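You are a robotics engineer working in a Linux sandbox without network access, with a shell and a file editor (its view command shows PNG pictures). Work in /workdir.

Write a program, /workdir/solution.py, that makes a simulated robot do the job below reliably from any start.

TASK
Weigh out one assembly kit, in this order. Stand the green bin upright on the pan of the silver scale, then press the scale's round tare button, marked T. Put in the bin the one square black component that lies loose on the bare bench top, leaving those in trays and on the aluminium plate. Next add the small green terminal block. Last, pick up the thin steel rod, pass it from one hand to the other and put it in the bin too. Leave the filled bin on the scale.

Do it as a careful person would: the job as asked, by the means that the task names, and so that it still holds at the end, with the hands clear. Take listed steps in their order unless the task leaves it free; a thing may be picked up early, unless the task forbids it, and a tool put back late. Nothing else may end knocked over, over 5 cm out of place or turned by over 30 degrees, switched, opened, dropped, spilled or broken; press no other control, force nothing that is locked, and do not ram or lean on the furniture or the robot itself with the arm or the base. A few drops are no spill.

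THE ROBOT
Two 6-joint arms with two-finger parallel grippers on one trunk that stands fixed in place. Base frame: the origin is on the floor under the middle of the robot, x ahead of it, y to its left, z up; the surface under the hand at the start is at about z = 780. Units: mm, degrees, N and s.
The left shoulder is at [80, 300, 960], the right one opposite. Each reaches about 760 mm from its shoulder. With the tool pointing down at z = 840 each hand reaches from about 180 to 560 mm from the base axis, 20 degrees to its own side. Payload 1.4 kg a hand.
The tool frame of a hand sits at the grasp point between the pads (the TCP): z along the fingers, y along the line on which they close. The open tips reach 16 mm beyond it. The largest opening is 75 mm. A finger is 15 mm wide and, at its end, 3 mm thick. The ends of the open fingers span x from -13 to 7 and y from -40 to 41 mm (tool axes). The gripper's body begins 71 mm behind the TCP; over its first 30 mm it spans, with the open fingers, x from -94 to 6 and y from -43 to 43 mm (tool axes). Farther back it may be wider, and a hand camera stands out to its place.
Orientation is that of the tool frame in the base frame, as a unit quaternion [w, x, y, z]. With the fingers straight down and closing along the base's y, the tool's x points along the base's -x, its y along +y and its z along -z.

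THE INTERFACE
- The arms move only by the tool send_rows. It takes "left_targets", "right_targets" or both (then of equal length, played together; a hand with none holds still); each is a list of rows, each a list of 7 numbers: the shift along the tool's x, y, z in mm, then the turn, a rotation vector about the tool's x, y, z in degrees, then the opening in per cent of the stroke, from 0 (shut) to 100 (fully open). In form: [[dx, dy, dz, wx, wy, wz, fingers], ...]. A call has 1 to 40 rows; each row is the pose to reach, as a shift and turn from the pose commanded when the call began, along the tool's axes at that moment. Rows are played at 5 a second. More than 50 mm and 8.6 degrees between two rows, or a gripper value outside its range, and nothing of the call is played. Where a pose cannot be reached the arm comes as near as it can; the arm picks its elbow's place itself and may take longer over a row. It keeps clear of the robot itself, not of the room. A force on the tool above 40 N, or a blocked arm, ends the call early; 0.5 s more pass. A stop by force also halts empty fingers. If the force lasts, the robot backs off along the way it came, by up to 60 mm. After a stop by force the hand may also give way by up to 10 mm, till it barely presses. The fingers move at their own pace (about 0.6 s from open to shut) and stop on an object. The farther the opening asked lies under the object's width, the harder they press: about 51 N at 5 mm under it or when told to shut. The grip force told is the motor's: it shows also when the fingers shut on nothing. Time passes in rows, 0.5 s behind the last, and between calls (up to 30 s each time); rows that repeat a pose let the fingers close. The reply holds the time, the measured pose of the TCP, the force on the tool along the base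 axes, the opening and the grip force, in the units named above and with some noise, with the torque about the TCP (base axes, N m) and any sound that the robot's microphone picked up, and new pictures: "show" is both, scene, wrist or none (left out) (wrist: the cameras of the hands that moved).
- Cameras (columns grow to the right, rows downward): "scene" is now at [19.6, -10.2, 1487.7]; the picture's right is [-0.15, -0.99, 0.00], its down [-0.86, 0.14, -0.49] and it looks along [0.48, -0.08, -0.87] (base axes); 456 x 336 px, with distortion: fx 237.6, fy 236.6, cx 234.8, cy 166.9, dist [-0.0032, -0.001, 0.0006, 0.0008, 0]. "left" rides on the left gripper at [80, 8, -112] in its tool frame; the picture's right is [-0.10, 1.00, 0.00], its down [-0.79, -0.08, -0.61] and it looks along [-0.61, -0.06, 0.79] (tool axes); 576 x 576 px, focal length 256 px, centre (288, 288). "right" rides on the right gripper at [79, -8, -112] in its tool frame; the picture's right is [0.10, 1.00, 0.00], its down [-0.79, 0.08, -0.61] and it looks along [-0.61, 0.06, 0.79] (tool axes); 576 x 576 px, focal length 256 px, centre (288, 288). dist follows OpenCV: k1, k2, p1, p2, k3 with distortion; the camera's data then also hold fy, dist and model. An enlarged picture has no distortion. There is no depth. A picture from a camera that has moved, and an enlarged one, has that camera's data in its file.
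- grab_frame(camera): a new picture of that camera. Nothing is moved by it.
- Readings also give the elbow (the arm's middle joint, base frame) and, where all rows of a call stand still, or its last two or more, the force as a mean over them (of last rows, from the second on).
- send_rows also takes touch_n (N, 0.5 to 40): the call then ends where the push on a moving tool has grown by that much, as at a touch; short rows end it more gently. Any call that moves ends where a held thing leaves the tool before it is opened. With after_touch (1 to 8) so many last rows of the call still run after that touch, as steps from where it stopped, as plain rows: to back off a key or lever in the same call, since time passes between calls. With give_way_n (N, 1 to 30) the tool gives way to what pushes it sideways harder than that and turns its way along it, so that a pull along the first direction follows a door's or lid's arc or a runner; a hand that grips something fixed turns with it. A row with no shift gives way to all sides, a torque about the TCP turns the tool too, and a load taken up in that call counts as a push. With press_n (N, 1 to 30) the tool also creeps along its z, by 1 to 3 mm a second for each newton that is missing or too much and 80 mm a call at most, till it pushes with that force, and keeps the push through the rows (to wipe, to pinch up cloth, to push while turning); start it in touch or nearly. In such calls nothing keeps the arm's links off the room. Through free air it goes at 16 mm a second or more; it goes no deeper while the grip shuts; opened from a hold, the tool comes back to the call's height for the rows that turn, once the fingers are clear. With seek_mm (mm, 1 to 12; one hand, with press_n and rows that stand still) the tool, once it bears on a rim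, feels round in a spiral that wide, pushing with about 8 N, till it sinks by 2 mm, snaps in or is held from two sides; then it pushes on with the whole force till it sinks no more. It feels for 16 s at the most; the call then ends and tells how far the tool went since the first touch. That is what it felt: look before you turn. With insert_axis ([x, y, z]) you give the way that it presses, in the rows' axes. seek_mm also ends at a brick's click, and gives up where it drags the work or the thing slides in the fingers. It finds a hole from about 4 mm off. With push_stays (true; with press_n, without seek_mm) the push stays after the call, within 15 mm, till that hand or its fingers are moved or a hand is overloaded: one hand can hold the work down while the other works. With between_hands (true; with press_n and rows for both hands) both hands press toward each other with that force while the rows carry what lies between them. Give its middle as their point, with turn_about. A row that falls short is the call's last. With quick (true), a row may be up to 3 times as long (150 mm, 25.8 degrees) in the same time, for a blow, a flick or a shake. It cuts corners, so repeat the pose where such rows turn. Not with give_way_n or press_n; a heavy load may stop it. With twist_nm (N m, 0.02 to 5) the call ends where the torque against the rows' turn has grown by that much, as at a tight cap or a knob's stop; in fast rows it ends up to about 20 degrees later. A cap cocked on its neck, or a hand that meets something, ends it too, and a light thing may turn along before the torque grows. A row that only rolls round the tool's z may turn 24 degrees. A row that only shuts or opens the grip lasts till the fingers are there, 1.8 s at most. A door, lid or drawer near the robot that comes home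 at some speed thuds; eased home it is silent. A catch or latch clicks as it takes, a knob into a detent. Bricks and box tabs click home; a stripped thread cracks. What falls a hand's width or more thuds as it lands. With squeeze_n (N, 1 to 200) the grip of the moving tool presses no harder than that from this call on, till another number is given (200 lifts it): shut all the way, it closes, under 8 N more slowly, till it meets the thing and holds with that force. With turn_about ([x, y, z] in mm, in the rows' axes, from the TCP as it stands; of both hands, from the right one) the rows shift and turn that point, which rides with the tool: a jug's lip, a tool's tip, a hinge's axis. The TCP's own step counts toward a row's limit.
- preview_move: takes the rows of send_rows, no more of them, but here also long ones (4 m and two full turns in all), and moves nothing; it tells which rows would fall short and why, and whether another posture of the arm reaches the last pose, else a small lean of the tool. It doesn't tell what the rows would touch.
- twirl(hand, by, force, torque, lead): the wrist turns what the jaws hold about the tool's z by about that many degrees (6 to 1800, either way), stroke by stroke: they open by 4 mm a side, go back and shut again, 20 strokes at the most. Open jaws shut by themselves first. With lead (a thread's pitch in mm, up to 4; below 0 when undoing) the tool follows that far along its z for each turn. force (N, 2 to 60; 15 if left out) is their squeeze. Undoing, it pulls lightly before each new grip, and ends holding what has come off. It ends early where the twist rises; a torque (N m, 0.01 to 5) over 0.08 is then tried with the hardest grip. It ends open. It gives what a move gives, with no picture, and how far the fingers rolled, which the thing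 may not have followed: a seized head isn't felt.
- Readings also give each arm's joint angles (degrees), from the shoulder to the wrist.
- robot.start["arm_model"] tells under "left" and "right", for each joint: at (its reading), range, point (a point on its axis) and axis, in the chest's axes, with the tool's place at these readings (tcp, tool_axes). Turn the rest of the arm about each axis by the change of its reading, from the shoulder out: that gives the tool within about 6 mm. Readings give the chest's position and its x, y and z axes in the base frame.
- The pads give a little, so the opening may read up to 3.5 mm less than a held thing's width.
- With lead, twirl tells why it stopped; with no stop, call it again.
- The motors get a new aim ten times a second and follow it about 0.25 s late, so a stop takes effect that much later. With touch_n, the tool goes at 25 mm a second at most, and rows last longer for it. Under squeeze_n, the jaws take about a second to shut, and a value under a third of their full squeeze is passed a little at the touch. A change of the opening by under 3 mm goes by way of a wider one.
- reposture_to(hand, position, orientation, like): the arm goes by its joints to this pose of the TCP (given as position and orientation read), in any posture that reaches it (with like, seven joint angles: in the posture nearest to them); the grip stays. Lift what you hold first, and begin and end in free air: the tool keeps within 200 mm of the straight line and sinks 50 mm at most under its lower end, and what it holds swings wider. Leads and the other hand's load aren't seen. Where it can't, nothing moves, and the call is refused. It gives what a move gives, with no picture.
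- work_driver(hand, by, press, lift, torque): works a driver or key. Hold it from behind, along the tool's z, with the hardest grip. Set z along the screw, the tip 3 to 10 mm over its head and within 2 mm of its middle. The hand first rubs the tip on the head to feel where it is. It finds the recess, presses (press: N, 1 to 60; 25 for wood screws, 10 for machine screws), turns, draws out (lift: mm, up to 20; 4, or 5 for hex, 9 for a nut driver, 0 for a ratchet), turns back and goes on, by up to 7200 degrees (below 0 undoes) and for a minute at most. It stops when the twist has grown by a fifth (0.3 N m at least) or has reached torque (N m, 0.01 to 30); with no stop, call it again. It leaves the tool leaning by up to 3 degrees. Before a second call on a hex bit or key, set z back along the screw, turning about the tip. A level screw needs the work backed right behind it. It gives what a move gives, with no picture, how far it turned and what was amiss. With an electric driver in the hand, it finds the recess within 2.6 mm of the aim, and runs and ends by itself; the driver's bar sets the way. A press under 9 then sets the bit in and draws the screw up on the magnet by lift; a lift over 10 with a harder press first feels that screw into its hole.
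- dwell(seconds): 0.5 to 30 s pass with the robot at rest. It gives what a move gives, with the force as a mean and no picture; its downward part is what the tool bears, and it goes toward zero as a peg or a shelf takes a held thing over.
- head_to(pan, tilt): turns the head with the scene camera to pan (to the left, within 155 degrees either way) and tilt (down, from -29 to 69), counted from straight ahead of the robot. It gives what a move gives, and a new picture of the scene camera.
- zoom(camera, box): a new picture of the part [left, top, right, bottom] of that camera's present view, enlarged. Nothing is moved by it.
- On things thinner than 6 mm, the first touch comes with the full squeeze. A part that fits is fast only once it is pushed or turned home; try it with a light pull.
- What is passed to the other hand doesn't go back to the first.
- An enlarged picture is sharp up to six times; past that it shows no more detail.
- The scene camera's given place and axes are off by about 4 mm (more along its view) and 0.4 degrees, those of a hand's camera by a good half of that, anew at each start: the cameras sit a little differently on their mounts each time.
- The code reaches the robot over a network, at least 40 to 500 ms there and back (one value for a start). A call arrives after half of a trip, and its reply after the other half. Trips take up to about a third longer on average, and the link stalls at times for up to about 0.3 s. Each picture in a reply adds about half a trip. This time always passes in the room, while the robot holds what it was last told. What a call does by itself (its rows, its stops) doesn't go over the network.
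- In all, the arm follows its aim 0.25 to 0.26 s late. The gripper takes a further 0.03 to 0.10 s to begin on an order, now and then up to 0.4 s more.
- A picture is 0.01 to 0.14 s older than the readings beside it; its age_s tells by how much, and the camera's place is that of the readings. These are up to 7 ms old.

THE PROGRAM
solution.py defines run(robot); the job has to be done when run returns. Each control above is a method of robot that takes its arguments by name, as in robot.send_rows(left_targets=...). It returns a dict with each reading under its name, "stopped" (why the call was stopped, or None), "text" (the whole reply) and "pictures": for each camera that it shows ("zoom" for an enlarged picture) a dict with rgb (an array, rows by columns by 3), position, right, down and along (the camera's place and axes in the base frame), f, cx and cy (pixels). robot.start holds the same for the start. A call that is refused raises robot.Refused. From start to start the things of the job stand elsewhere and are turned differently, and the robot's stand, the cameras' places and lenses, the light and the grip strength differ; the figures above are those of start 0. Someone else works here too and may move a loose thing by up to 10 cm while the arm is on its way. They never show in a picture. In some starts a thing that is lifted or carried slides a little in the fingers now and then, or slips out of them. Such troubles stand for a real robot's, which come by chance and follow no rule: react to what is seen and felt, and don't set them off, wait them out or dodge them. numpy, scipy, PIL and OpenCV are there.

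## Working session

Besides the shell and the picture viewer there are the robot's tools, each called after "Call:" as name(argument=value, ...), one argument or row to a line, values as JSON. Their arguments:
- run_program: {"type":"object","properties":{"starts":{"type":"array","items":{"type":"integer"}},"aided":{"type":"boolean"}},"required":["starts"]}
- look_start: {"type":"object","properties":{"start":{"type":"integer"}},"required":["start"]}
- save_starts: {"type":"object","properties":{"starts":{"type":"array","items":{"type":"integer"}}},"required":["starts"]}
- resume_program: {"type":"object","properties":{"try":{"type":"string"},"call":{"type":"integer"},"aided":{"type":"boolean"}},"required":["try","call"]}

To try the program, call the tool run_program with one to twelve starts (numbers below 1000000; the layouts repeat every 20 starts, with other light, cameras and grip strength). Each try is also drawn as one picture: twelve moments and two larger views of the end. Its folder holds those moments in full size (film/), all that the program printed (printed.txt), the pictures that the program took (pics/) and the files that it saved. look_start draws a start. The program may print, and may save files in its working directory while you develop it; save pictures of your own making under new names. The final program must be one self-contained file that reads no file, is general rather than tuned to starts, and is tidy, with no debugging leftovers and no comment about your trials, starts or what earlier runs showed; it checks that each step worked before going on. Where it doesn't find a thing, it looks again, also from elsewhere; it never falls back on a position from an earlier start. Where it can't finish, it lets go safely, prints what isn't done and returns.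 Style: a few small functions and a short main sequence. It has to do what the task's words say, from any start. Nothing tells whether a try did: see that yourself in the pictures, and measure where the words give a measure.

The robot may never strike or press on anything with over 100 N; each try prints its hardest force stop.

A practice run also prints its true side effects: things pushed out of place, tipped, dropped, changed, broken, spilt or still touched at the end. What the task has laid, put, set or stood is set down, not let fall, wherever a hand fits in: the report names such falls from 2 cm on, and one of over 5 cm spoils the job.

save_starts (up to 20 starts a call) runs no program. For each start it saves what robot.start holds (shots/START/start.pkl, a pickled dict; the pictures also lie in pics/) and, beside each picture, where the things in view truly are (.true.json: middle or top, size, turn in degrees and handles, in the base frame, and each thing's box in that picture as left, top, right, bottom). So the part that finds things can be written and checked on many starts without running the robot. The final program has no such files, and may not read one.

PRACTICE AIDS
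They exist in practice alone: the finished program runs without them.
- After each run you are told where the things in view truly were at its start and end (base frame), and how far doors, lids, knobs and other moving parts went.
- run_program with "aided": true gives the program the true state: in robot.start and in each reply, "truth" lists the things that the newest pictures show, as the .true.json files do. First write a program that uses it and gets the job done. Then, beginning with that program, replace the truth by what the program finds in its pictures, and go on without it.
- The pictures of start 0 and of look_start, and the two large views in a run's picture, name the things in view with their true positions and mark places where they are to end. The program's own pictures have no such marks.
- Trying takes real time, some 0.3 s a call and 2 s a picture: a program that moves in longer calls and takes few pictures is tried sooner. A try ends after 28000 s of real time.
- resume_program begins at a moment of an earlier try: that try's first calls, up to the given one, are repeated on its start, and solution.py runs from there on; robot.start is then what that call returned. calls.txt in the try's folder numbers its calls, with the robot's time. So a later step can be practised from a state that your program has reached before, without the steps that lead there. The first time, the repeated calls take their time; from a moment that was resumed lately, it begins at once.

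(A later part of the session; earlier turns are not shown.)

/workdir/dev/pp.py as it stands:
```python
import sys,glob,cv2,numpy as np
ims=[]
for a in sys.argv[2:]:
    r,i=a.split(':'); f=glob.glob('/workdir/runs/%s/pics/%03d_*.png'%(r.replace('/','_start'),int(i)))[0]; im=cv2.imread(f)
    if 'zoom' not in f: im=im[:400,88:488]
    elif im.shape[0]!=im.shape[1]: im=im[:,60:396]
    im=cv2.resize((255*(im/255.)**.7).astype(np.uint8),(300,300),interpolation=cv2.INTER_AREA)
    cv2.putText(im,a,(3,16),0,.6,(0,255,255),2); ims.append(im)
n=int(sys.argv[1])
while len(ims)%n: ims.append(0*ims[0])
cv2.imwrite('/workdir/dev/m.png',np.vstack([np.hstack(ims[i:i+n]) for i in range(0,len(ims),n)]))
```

```bash
cd /workdir && cat src/5_task.py
```

```text
# ---------------------------------------------------------------- the steps

def steer(arm, pose, grip, clear, sight):
    """Hover `clear` of the grip on something, until `sight` shows it where the hand expects it; gives its pose."""
    first = pose
    for allowed in (4, 5, 8, 10):
        expected, pose = pose, sight(arm.look(), pose)
        if not pose or np.linalg.norm(pose.at - first.at) > 55 or abs(wrap(pose.yaw - first.yaw)) > 20:
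            raise Missed(f"the {arm.name} hand does not see its target where it was")
        pose = Pose(pose.at, turn("z", pose.yaw))
        arm.nudge((pose @ grip).shifted(clear))
        if np.linalg.norm(pose.at - expected.at) < allowed:
            return pose
    raise Missed(f"the {arm.name} hand does not come to rest over its target")


def stand_bin(cell, allowed=20):
    """Carry the bin to the pan by its wall, unless it stands there already."""
    goal, start = cell.find(SCALE) @ ON_PAN, cell.find(BIN)
    if not cell.readings:
        cell.read_scale()
        cell.vacant = start
    if np.linalg.norm(start.at - goal.at) < allowed and abs(wrap(start.yaw - goal.yaw, 180)) < 10:
        return True
    goal = Pose(goal.at, turn("z", start.yaw + wrap(goal.yaw - start.yaw, 180)))
    arm, grip = plan_bin_grip(cell, start, goal)
    arm.travel((start @ grip).shifted(58 * UP), 50)
    cell.robot.tag = "bin"  #DBG
    pose = steer(arm, start, grip, 52 * UP, locate_rim)
    pose = pose.shifted((start.at[2] - pose.at[2]) * UP)
    arm.lower(pose @ grip)
    arm.grip(BIN, 2)
    goal = Pose(goal.at + pose.at - start.at, turn("z", pose.yaw - start.yaw) @ goal.axes) @ grip
    arm.rise(goal.at[2] + 26)
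    arm.settle(goal.shifted(24 * UP))
    arm.lower(goal, beyond=12)
    arm.release(30)
    return False


def tare(cell):
    """Press the button with shut fingers. With the bin still in place, the display must read zero again."""
    if not stand_bin(cell):
        return False
    button = cell.seen[SCALE] @ BUTTON
    arm = cell.arms_by(button.at)[0]
    presses = [Pose((0, 0, 0), attitude(-yaw * arm.side, pitch, roll * arm.side))
               for pitch, roll, yaw in product((0, 10), (15, 8, 25), (90, 70, 110, 130))]
    press = min(presses, key=lambda pose: awkwardness(arm, button @ pose, hand(0), cell.obstacles(BIN)))
    aside = button.axes @ press.axes @ (-14, 0, -26)  # the fingers must not hide the button
    arm.travel((button @ press).shifted(1.5 * aside), 0)
    cell.robot.tag = "button"  #DBG
    button = steer(arm, button, press, aside, locate_button)
    arm.lower(button @ press, beyond=14)
    arm.park()
    return stand_bin(cell) and not figures_differ(cell.readings[0], cell.read_scale())


def pick(cell, arm, thing, grip):
    """Take a small thing from where it was last seen. Touching the bench tells its true height, and
    with that the picture tells whether the thing lies between the fingers."""
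    def sight(picture, near):
        return locate(picture, thing, near, 0.55, any_colour=True)  # glare can hide the colour

    cell.robot.tag = "pick " + thing.name  #DBG
    arm.travel((cell.seen[thing] @ grip).shifted(42 * UP), thing.span(grip) + MARGIN)
    pose = steer(arm, cell.seen[thing], grip, 34 * UP, sight)
    for allowed in (4, 6, 8):
        arm.lower(pose @ grip, beyond=20)
        bench = arm.pose.place(finger(0, 1))[:, 2].min()
        pose = sight(arm.look(), pose.shifted((bench + thing.half[2] - pose.at[2]) * UP)) or pose
        off = np.linalg.norm((pose.place(grip.at) - arm.pose.at)[:2])
        LOG("   OFF", off)  #DBG
        if off < allowed:
            arm.grip(thing, thing.span(grip))
            cell.taken.add(thing)
            return
        if off > 25:
            break
        arm.rise(bench + 22)
    raise Missed(f"the {thing.name} is not between the fingers")


def put(cell, arm, spot):
    """Set what the hand holds down in the bin."""
    cell.robot.tag = "put " + arm.held.name  #DBG
    LOG("   SPOT", spot)  #DBG
    arm.travel((cell.seen[BIN] @ spot.pose).shifted(96 * UP))
    pose = steer(arm, cell.seen[BIN], spot.pose, 82 * UP, locate_rim)
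    arm.lower(pose @ spot.pose, beyond=0 if spot.lift else 14)
    cell.spots[arm.held] = spot
    arm.release(8)


def hand_over(cell, giver, taker, grip, spot):
    """Pass the rod low over the bench, both hands leaning apart. The taker grips it in the middle,
    pitched as it will be in the bin."""
    def sight(view, near):
        for from_end in (0, 22):
            old = near  #DBG
            near = near and locate_raised_rod(cell.zoom(view, near.place((from_end - ROD.half[0], 0, 0)), 3), near)
            LOG("   LOC raised", near and (near.at, round(near.yaw, 1), "d", near.at - old.at))  #DBG
        return near

    def cost(rod):
        return (sum(awkwardness(arm, rod @ pose, hand(STROKE), boxes) for arm, pose in ((giver, give), (taker, take)))
                + np.linalg.norm(rod.at - cell.seen[ROD].at) / 10)

    cell.robot.tag = "pass"  #DBG
    give = Pose(0 * UP, turn("x", -50 * giver.side) @ turn("z", 180 - grip.yaw)) @ grip
    lean = turn("x", -35 * taker.side)
    take = Pose(lean @ (0, 0, -9), lean @ attitude(0, spot.pitch))
    boxes = [SHELF, (cell.seen[SCALE], SCALE.half + (20, 30, 20)), (cell.seen[BIN], BIN.half + 15)]
    rod = min((Pose(np.array([x, y, BENCH + 40])) for x, y in product(range(280, 421, 20), range(-300, 301, 20))), key=cost)
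    giver.rise(BENCH + 45)
    giver.settle(rod @ give, step=15)
    taker.travel((rod @ take).shifted(lean @ (-12, 0, 90)), 52)
    taker.settle((rod @ take).shifted(lean @ (-12, 0, 52)))
    rod = steer(taker, rod, take, 28 * lean[:, 2], sight)
    for back in (10, 0, 0):
        taker.nudge((rod @ take).shifted(back * lean[:, 2]))
    giver.look()  #DBG
    taker.grip(ROD, 6)
    giver.release(25)
    cell.passed_to, taker.put_back = taker, cell.vacant @ Pose(-BIN.half[2] * UP, attitude(0, spot.pitch))
    giver.move(giver.aim @ Pose((0, 0, -60)), step=12)
    giver.park()


def add_part(cell, thing):
    """The part is taken at about the pitch that the hand needs in the bin, so that it is set down level."""
    arm = cell.arms_by(cell.find(thing).at)[0]
    spot = plan_spot(cell, arm, thing)
    pick(cell, arm, thing, plan_grip(cell, arm, thing, wanted=min(spot.pitch - 7, 24)))
    put(cell, arm, spot)


def add_rod(cell):
    """Once the rod has been passed, the same hand takes it up again wherever that can reach it."""
    giver, taker = cell.arms_by(cell.find(ROD).at)
    taker = cell.passed_to or taker
    spot = plan_spot(cell, taker, ROD)
    grip = plan_grip(cell, taker, ROD, pitches=[spot.pitch])
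    if taker is giver or cell.passed_to and not taker.strain(cell.seen[ROD] @ grip):
        pick(cell, taker, ROD, grip)
    else:
        grip = plan_grip(cell, giver, ROD, off_middle=42)
        pick(cell, giver, ROD, grip)
        hand_over(cell, giver, taker, grip, spot)
    put(cell, taker, spot)


def add(cell, thing):
    """Add the thing to the bin on the scale, unless the display shows its weight already."""
    if not stand_bin(cell):
        return False
    before, after = cell.readings[-1], cell.read_scale()
    if thing in cell.taken and figures_differ(before, after):
        LOG("   beside?", landed_beside(before, after, cell.seen[BIN]))  #DBG
        if thing not in cell.spots and landed_beside(before, after, cell.seen[BIN]):
            raise Unfinished(f"the {thing.name} fell on the scale outside the bin")
        return True
    if thing is ROD:
        add_rod(cell)
    else:
        add_part(cell, thing)
    return False


def clear_hands(cell):
    """Set down what a hand still holds, and park."""
    for arm in sorted(cell.arms, key=lambda arm: bool(arm.held)):
        if arm.held:
            with suppress(Missed):
                arm.travel(arm.put_back.shifted(30 * UP))
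                arm.lower(arm.put_back, beyond=45)
            arm.release()
        arm.park()


def insist(step, cell, *args):
    """Repeat a step until it finds its work done."""
    for _ in range(8):
        LOG("STEP", step.__name__, *[getattr(a, "name", a) for a in args])  #DBG
        try:
            if step(cell, *args):
                return
        except (Missed, cell.robot.Refused) as why:
            LOG("MISSED", why)  #DBG
            print(f"Trying again: {why}.")
        finally:
            clear_hands(cell)
    raise Unfinished("no attempt was seen to work")


def run(robot):
    cell = Cell(robot)
    steps = [("stand the bin on the scale", stand_bin, 11),
             ("tare the scale", tare),
             ("add the black component", add, COMPONENT),
             ("add the terminal block", add, BLOCK),
             ("pass the rod over and add it", add, ROD)]
    for number, (_, step, *args) in enumerate(steps):
        try:
            insist(step, cell, *args)
        except (Unfinished, robot.Refused) as why:
            print(f"Stopped, as {why}. Not done: {'; '.join(step[0] for step in steps[number:])}.")
            return
    print("The kit is weighed out.")
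```

```bash
cd /workdir && python3 dev/pp.py 6 021/502:51 021/502:56 021/502:64 021/502:83 021/502:123 021/502:224 021/503:10 021/503:57 021/503:66 021/503:103 021/503:111 021/503:143 021/512:10 021/512:52 021/512:58 021/512:61 021/512:70 021/512:111; ls runs/021_start502/film
```

```text
00_0s.png
01_17s.png
02_35s.png
03_57s.png
04_82s.png
05_107s.png
06_131s.png
07_164s.png
08_204s.png
09_255s.png
10_299s.png
11_353s.png
```

View /workdir/dev/m.png

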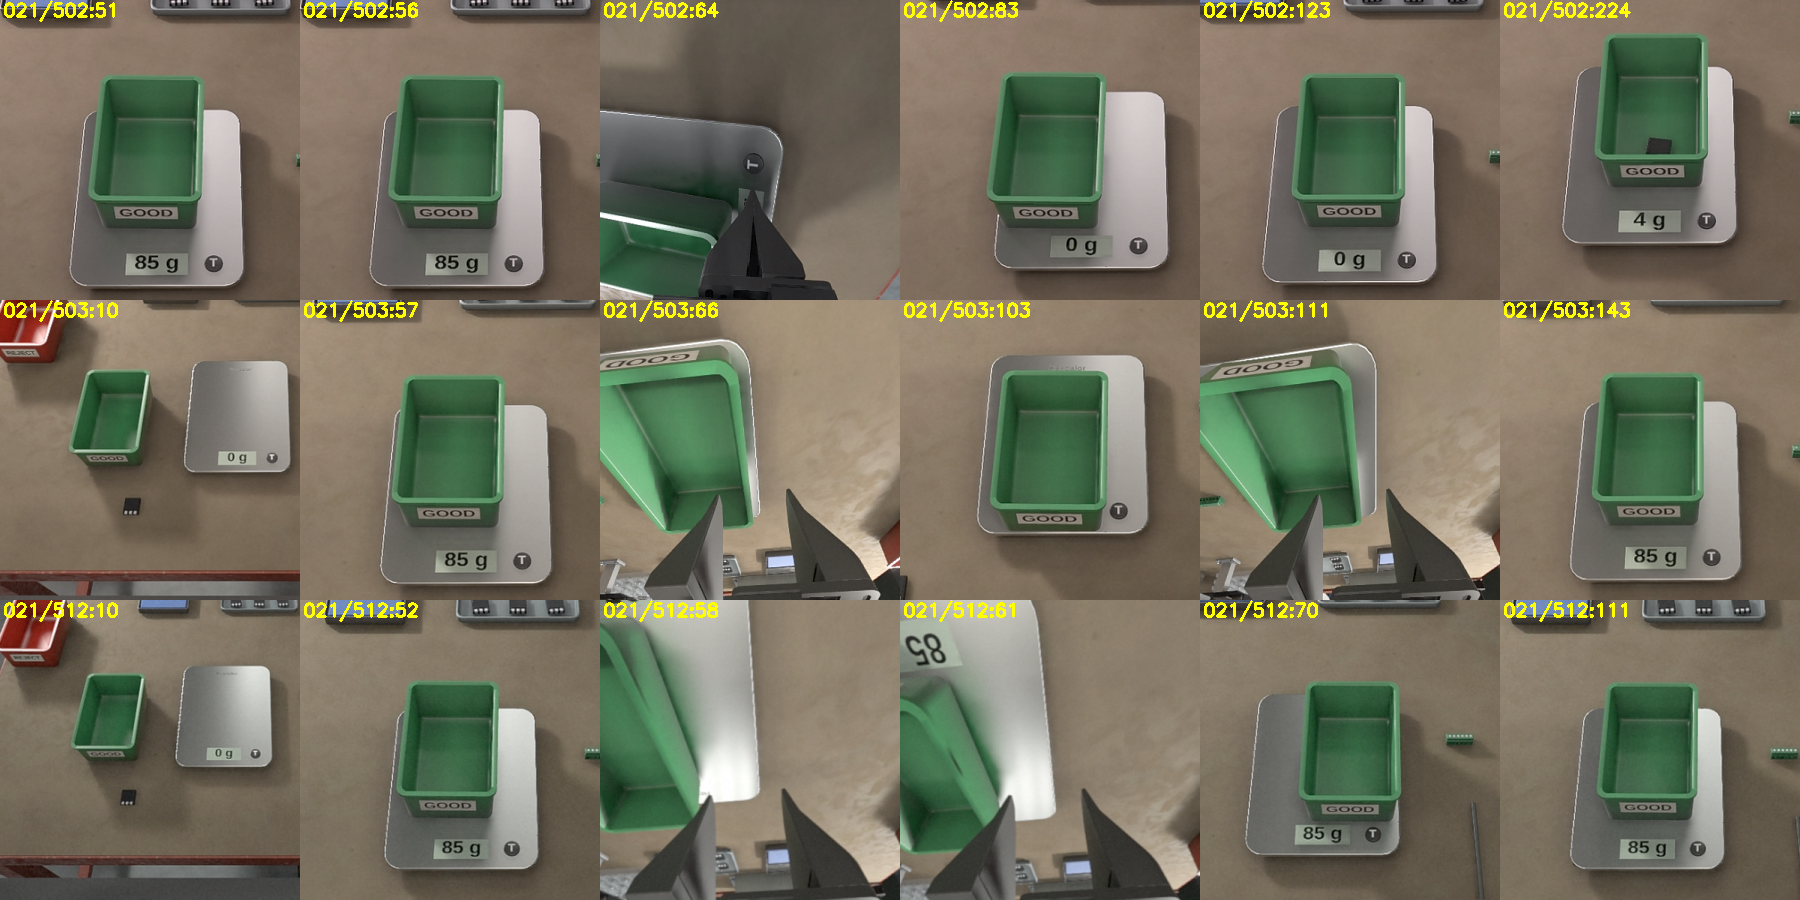

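```bash
cd /workdir && sed -n '55,82p' runs/021_start502/calls.txt | cut -c1-260; echo; sed -n '56,102p' runs/021_start503/calls.txt | cut -c1-260; ls runs/021_start503/film; python3 - <<'E'
import cv2,numpy as np,glob
fs=['runs/021_start502/pics/062_right.png','runs/021_start502/pics/064_right.png','runs/021_start502/pics/128_right.png','runs/021_start503/pics/063_left.png','runs/021_start503/pics/066_left.png','runs/021_start503/pics/109_left.png']
ims=[]
for f in fs:
    im=(255*(cv2.imread(f)/255.)**.7).astype(np.uint8); cv2.putText(im,f[14:],(3,20),0,.7,(0,255,255),2); ims.append(im)
cv2.imwrite('dev/m2.png',np.vstack([np.hstack(ims[:3]),np.hstack(ims[3:])]))
E
```

```text
55 55.0 s grab_frame
56 55.9 s send_rows
57 57.0 s send_rows
58 57.8 s send_rows
59 58.7 s send_rows
60 59.5 s send_rows
61 60.4 s send_rows
62 61.2 s send_rows
63 62.1 s send_rows
64 64.1 s send_rows
65 65.0 s send_rows
66 65.8 s send_rows
67 69.7 s send_rows
68 69.8 s zoom
69 70.1 s zoom
70 70.4 s zoom
71 70.7 s zoom
72 74.4 s send_rows
73 75.2 s send_rows
74 76.2 s send_rows
75 77.0 s send_rows
76 77.2 s grab_frame
77 79.6 s send_rows
78 79.8 s grab_frame
79 81.9 s send_rows
80 83.0 s send_rows
81 84.0 s send_rows
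82 85.1 s send_rows

56 77.2 s send_rows
57 78.6 s send_rows
58 79.9 s send_rows
59 81.0 s send_rows
60 82.2 s send_rows
61 83.3 s send_rows
62 84.5 s send_rows
63 85.6 s send_rows
64 87.5 s send_rows
65 89.0 s send_rows
66 90.4 s send_rows
67 91.6 s send_rows
68 92.7 s send_rows
69 93.8 s send_rows
70 95.0 s send_rows
71 96.1 s send_rows
72 97.2 s send_rows
73 98.3 s send_rows
74 99.5 s send_rows
75 100.6 s send_rows
76 101.7 s send_rows
77 102.8 s send_rows
78 104.5 s send_rows
79 106.7 s send_rows
80 107.8 s send_rows
81 111.3 s send_rows
82 111.7 s zoom
83 112.4 s zoom
84 113.1 s zoom
85 113.8 s zoom
86 117.6 s send_rows
87 118.7 s send_rows
88 119.8 s send_rows
89 120.2 s grab_frame
90 122.9 s send_rows
91 123.3 s grab_frame
92 125.8 s send_rows
93 127.2 s send_rows
94 128.5 s send_rows
95 129.9 s send_rows
96 131.1 s send_rows
97 132.2 s send_rows
98 133.3 s send_rows
99 135.2 s send_rows
100 136.6 s send_rows
101 137.9 s send_rows
102 139.4 s send_rows
00_0s.png
01_20s.png
02_44s.png
03_66s.png
04_90s.png
05_114s.png
06_152s.png
07_192s.png
08_240s.png
09_299s.png
10_373s.png
11_448s.png
```

View /workdir/dev/m2.png

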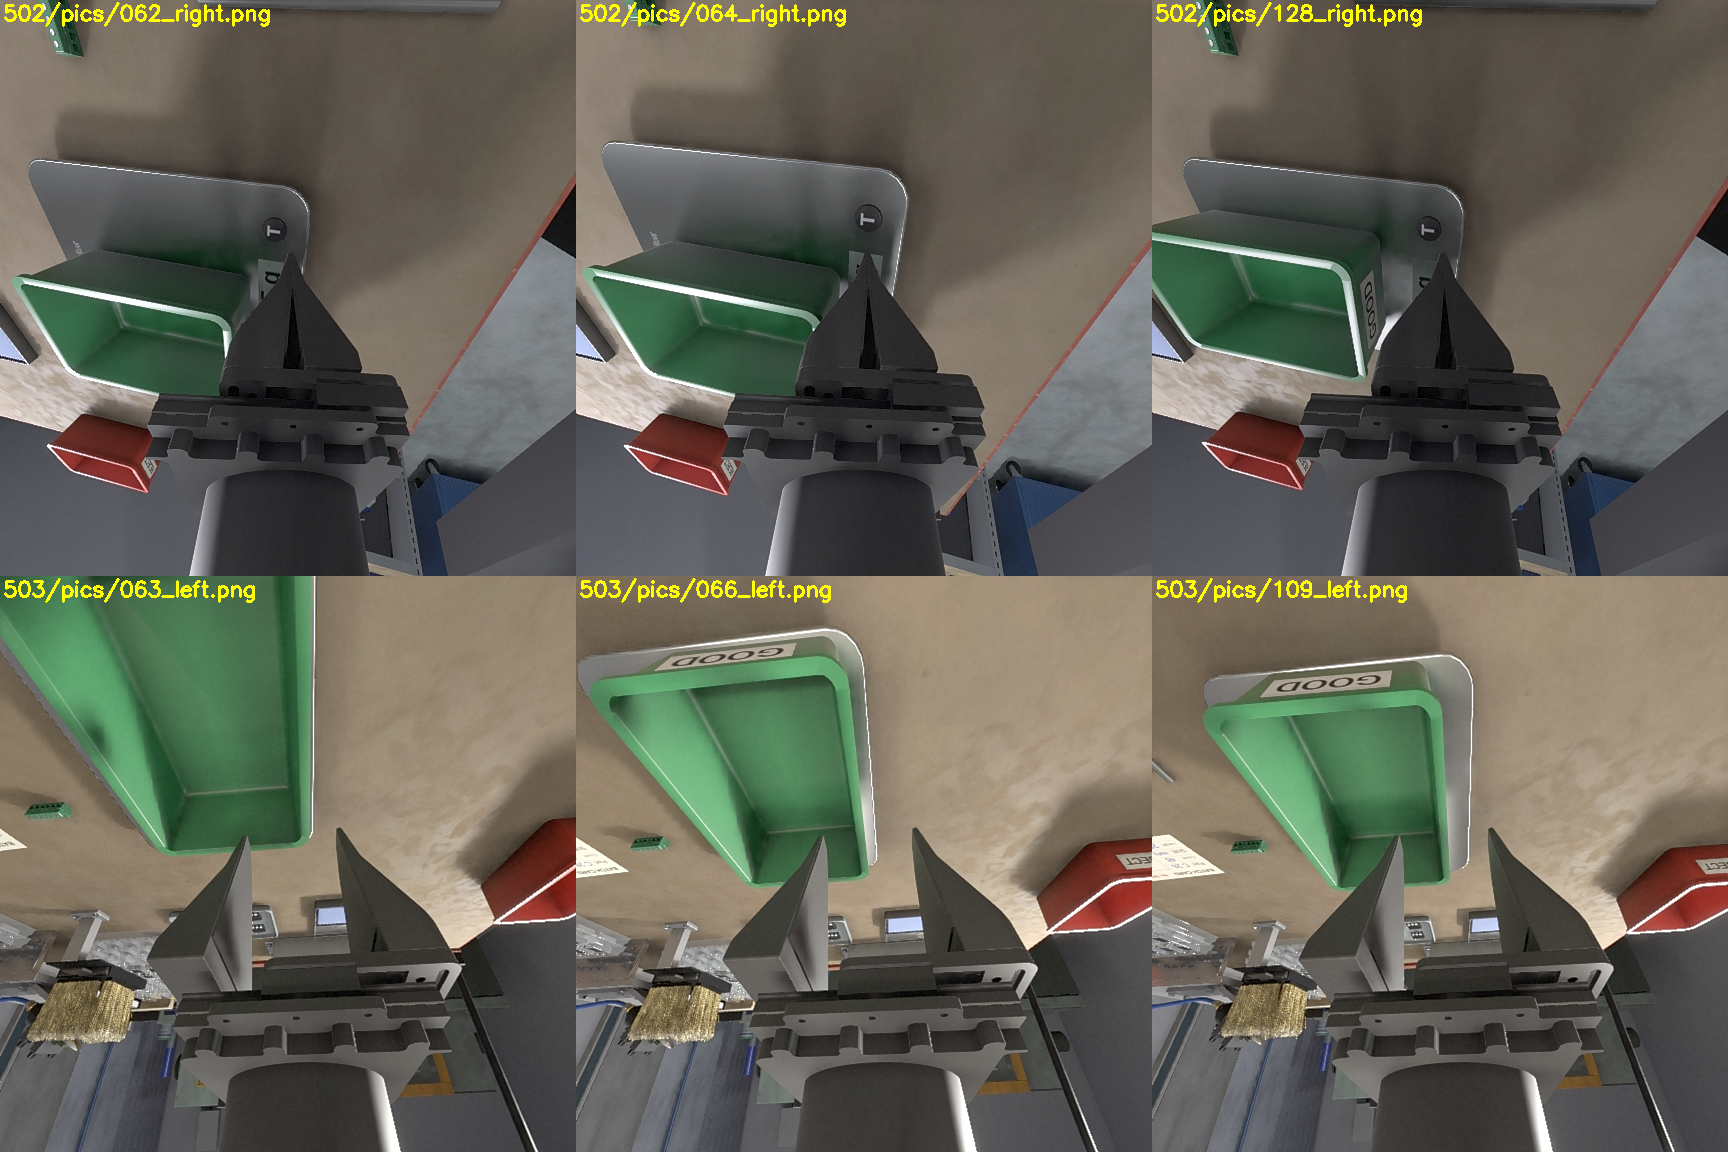

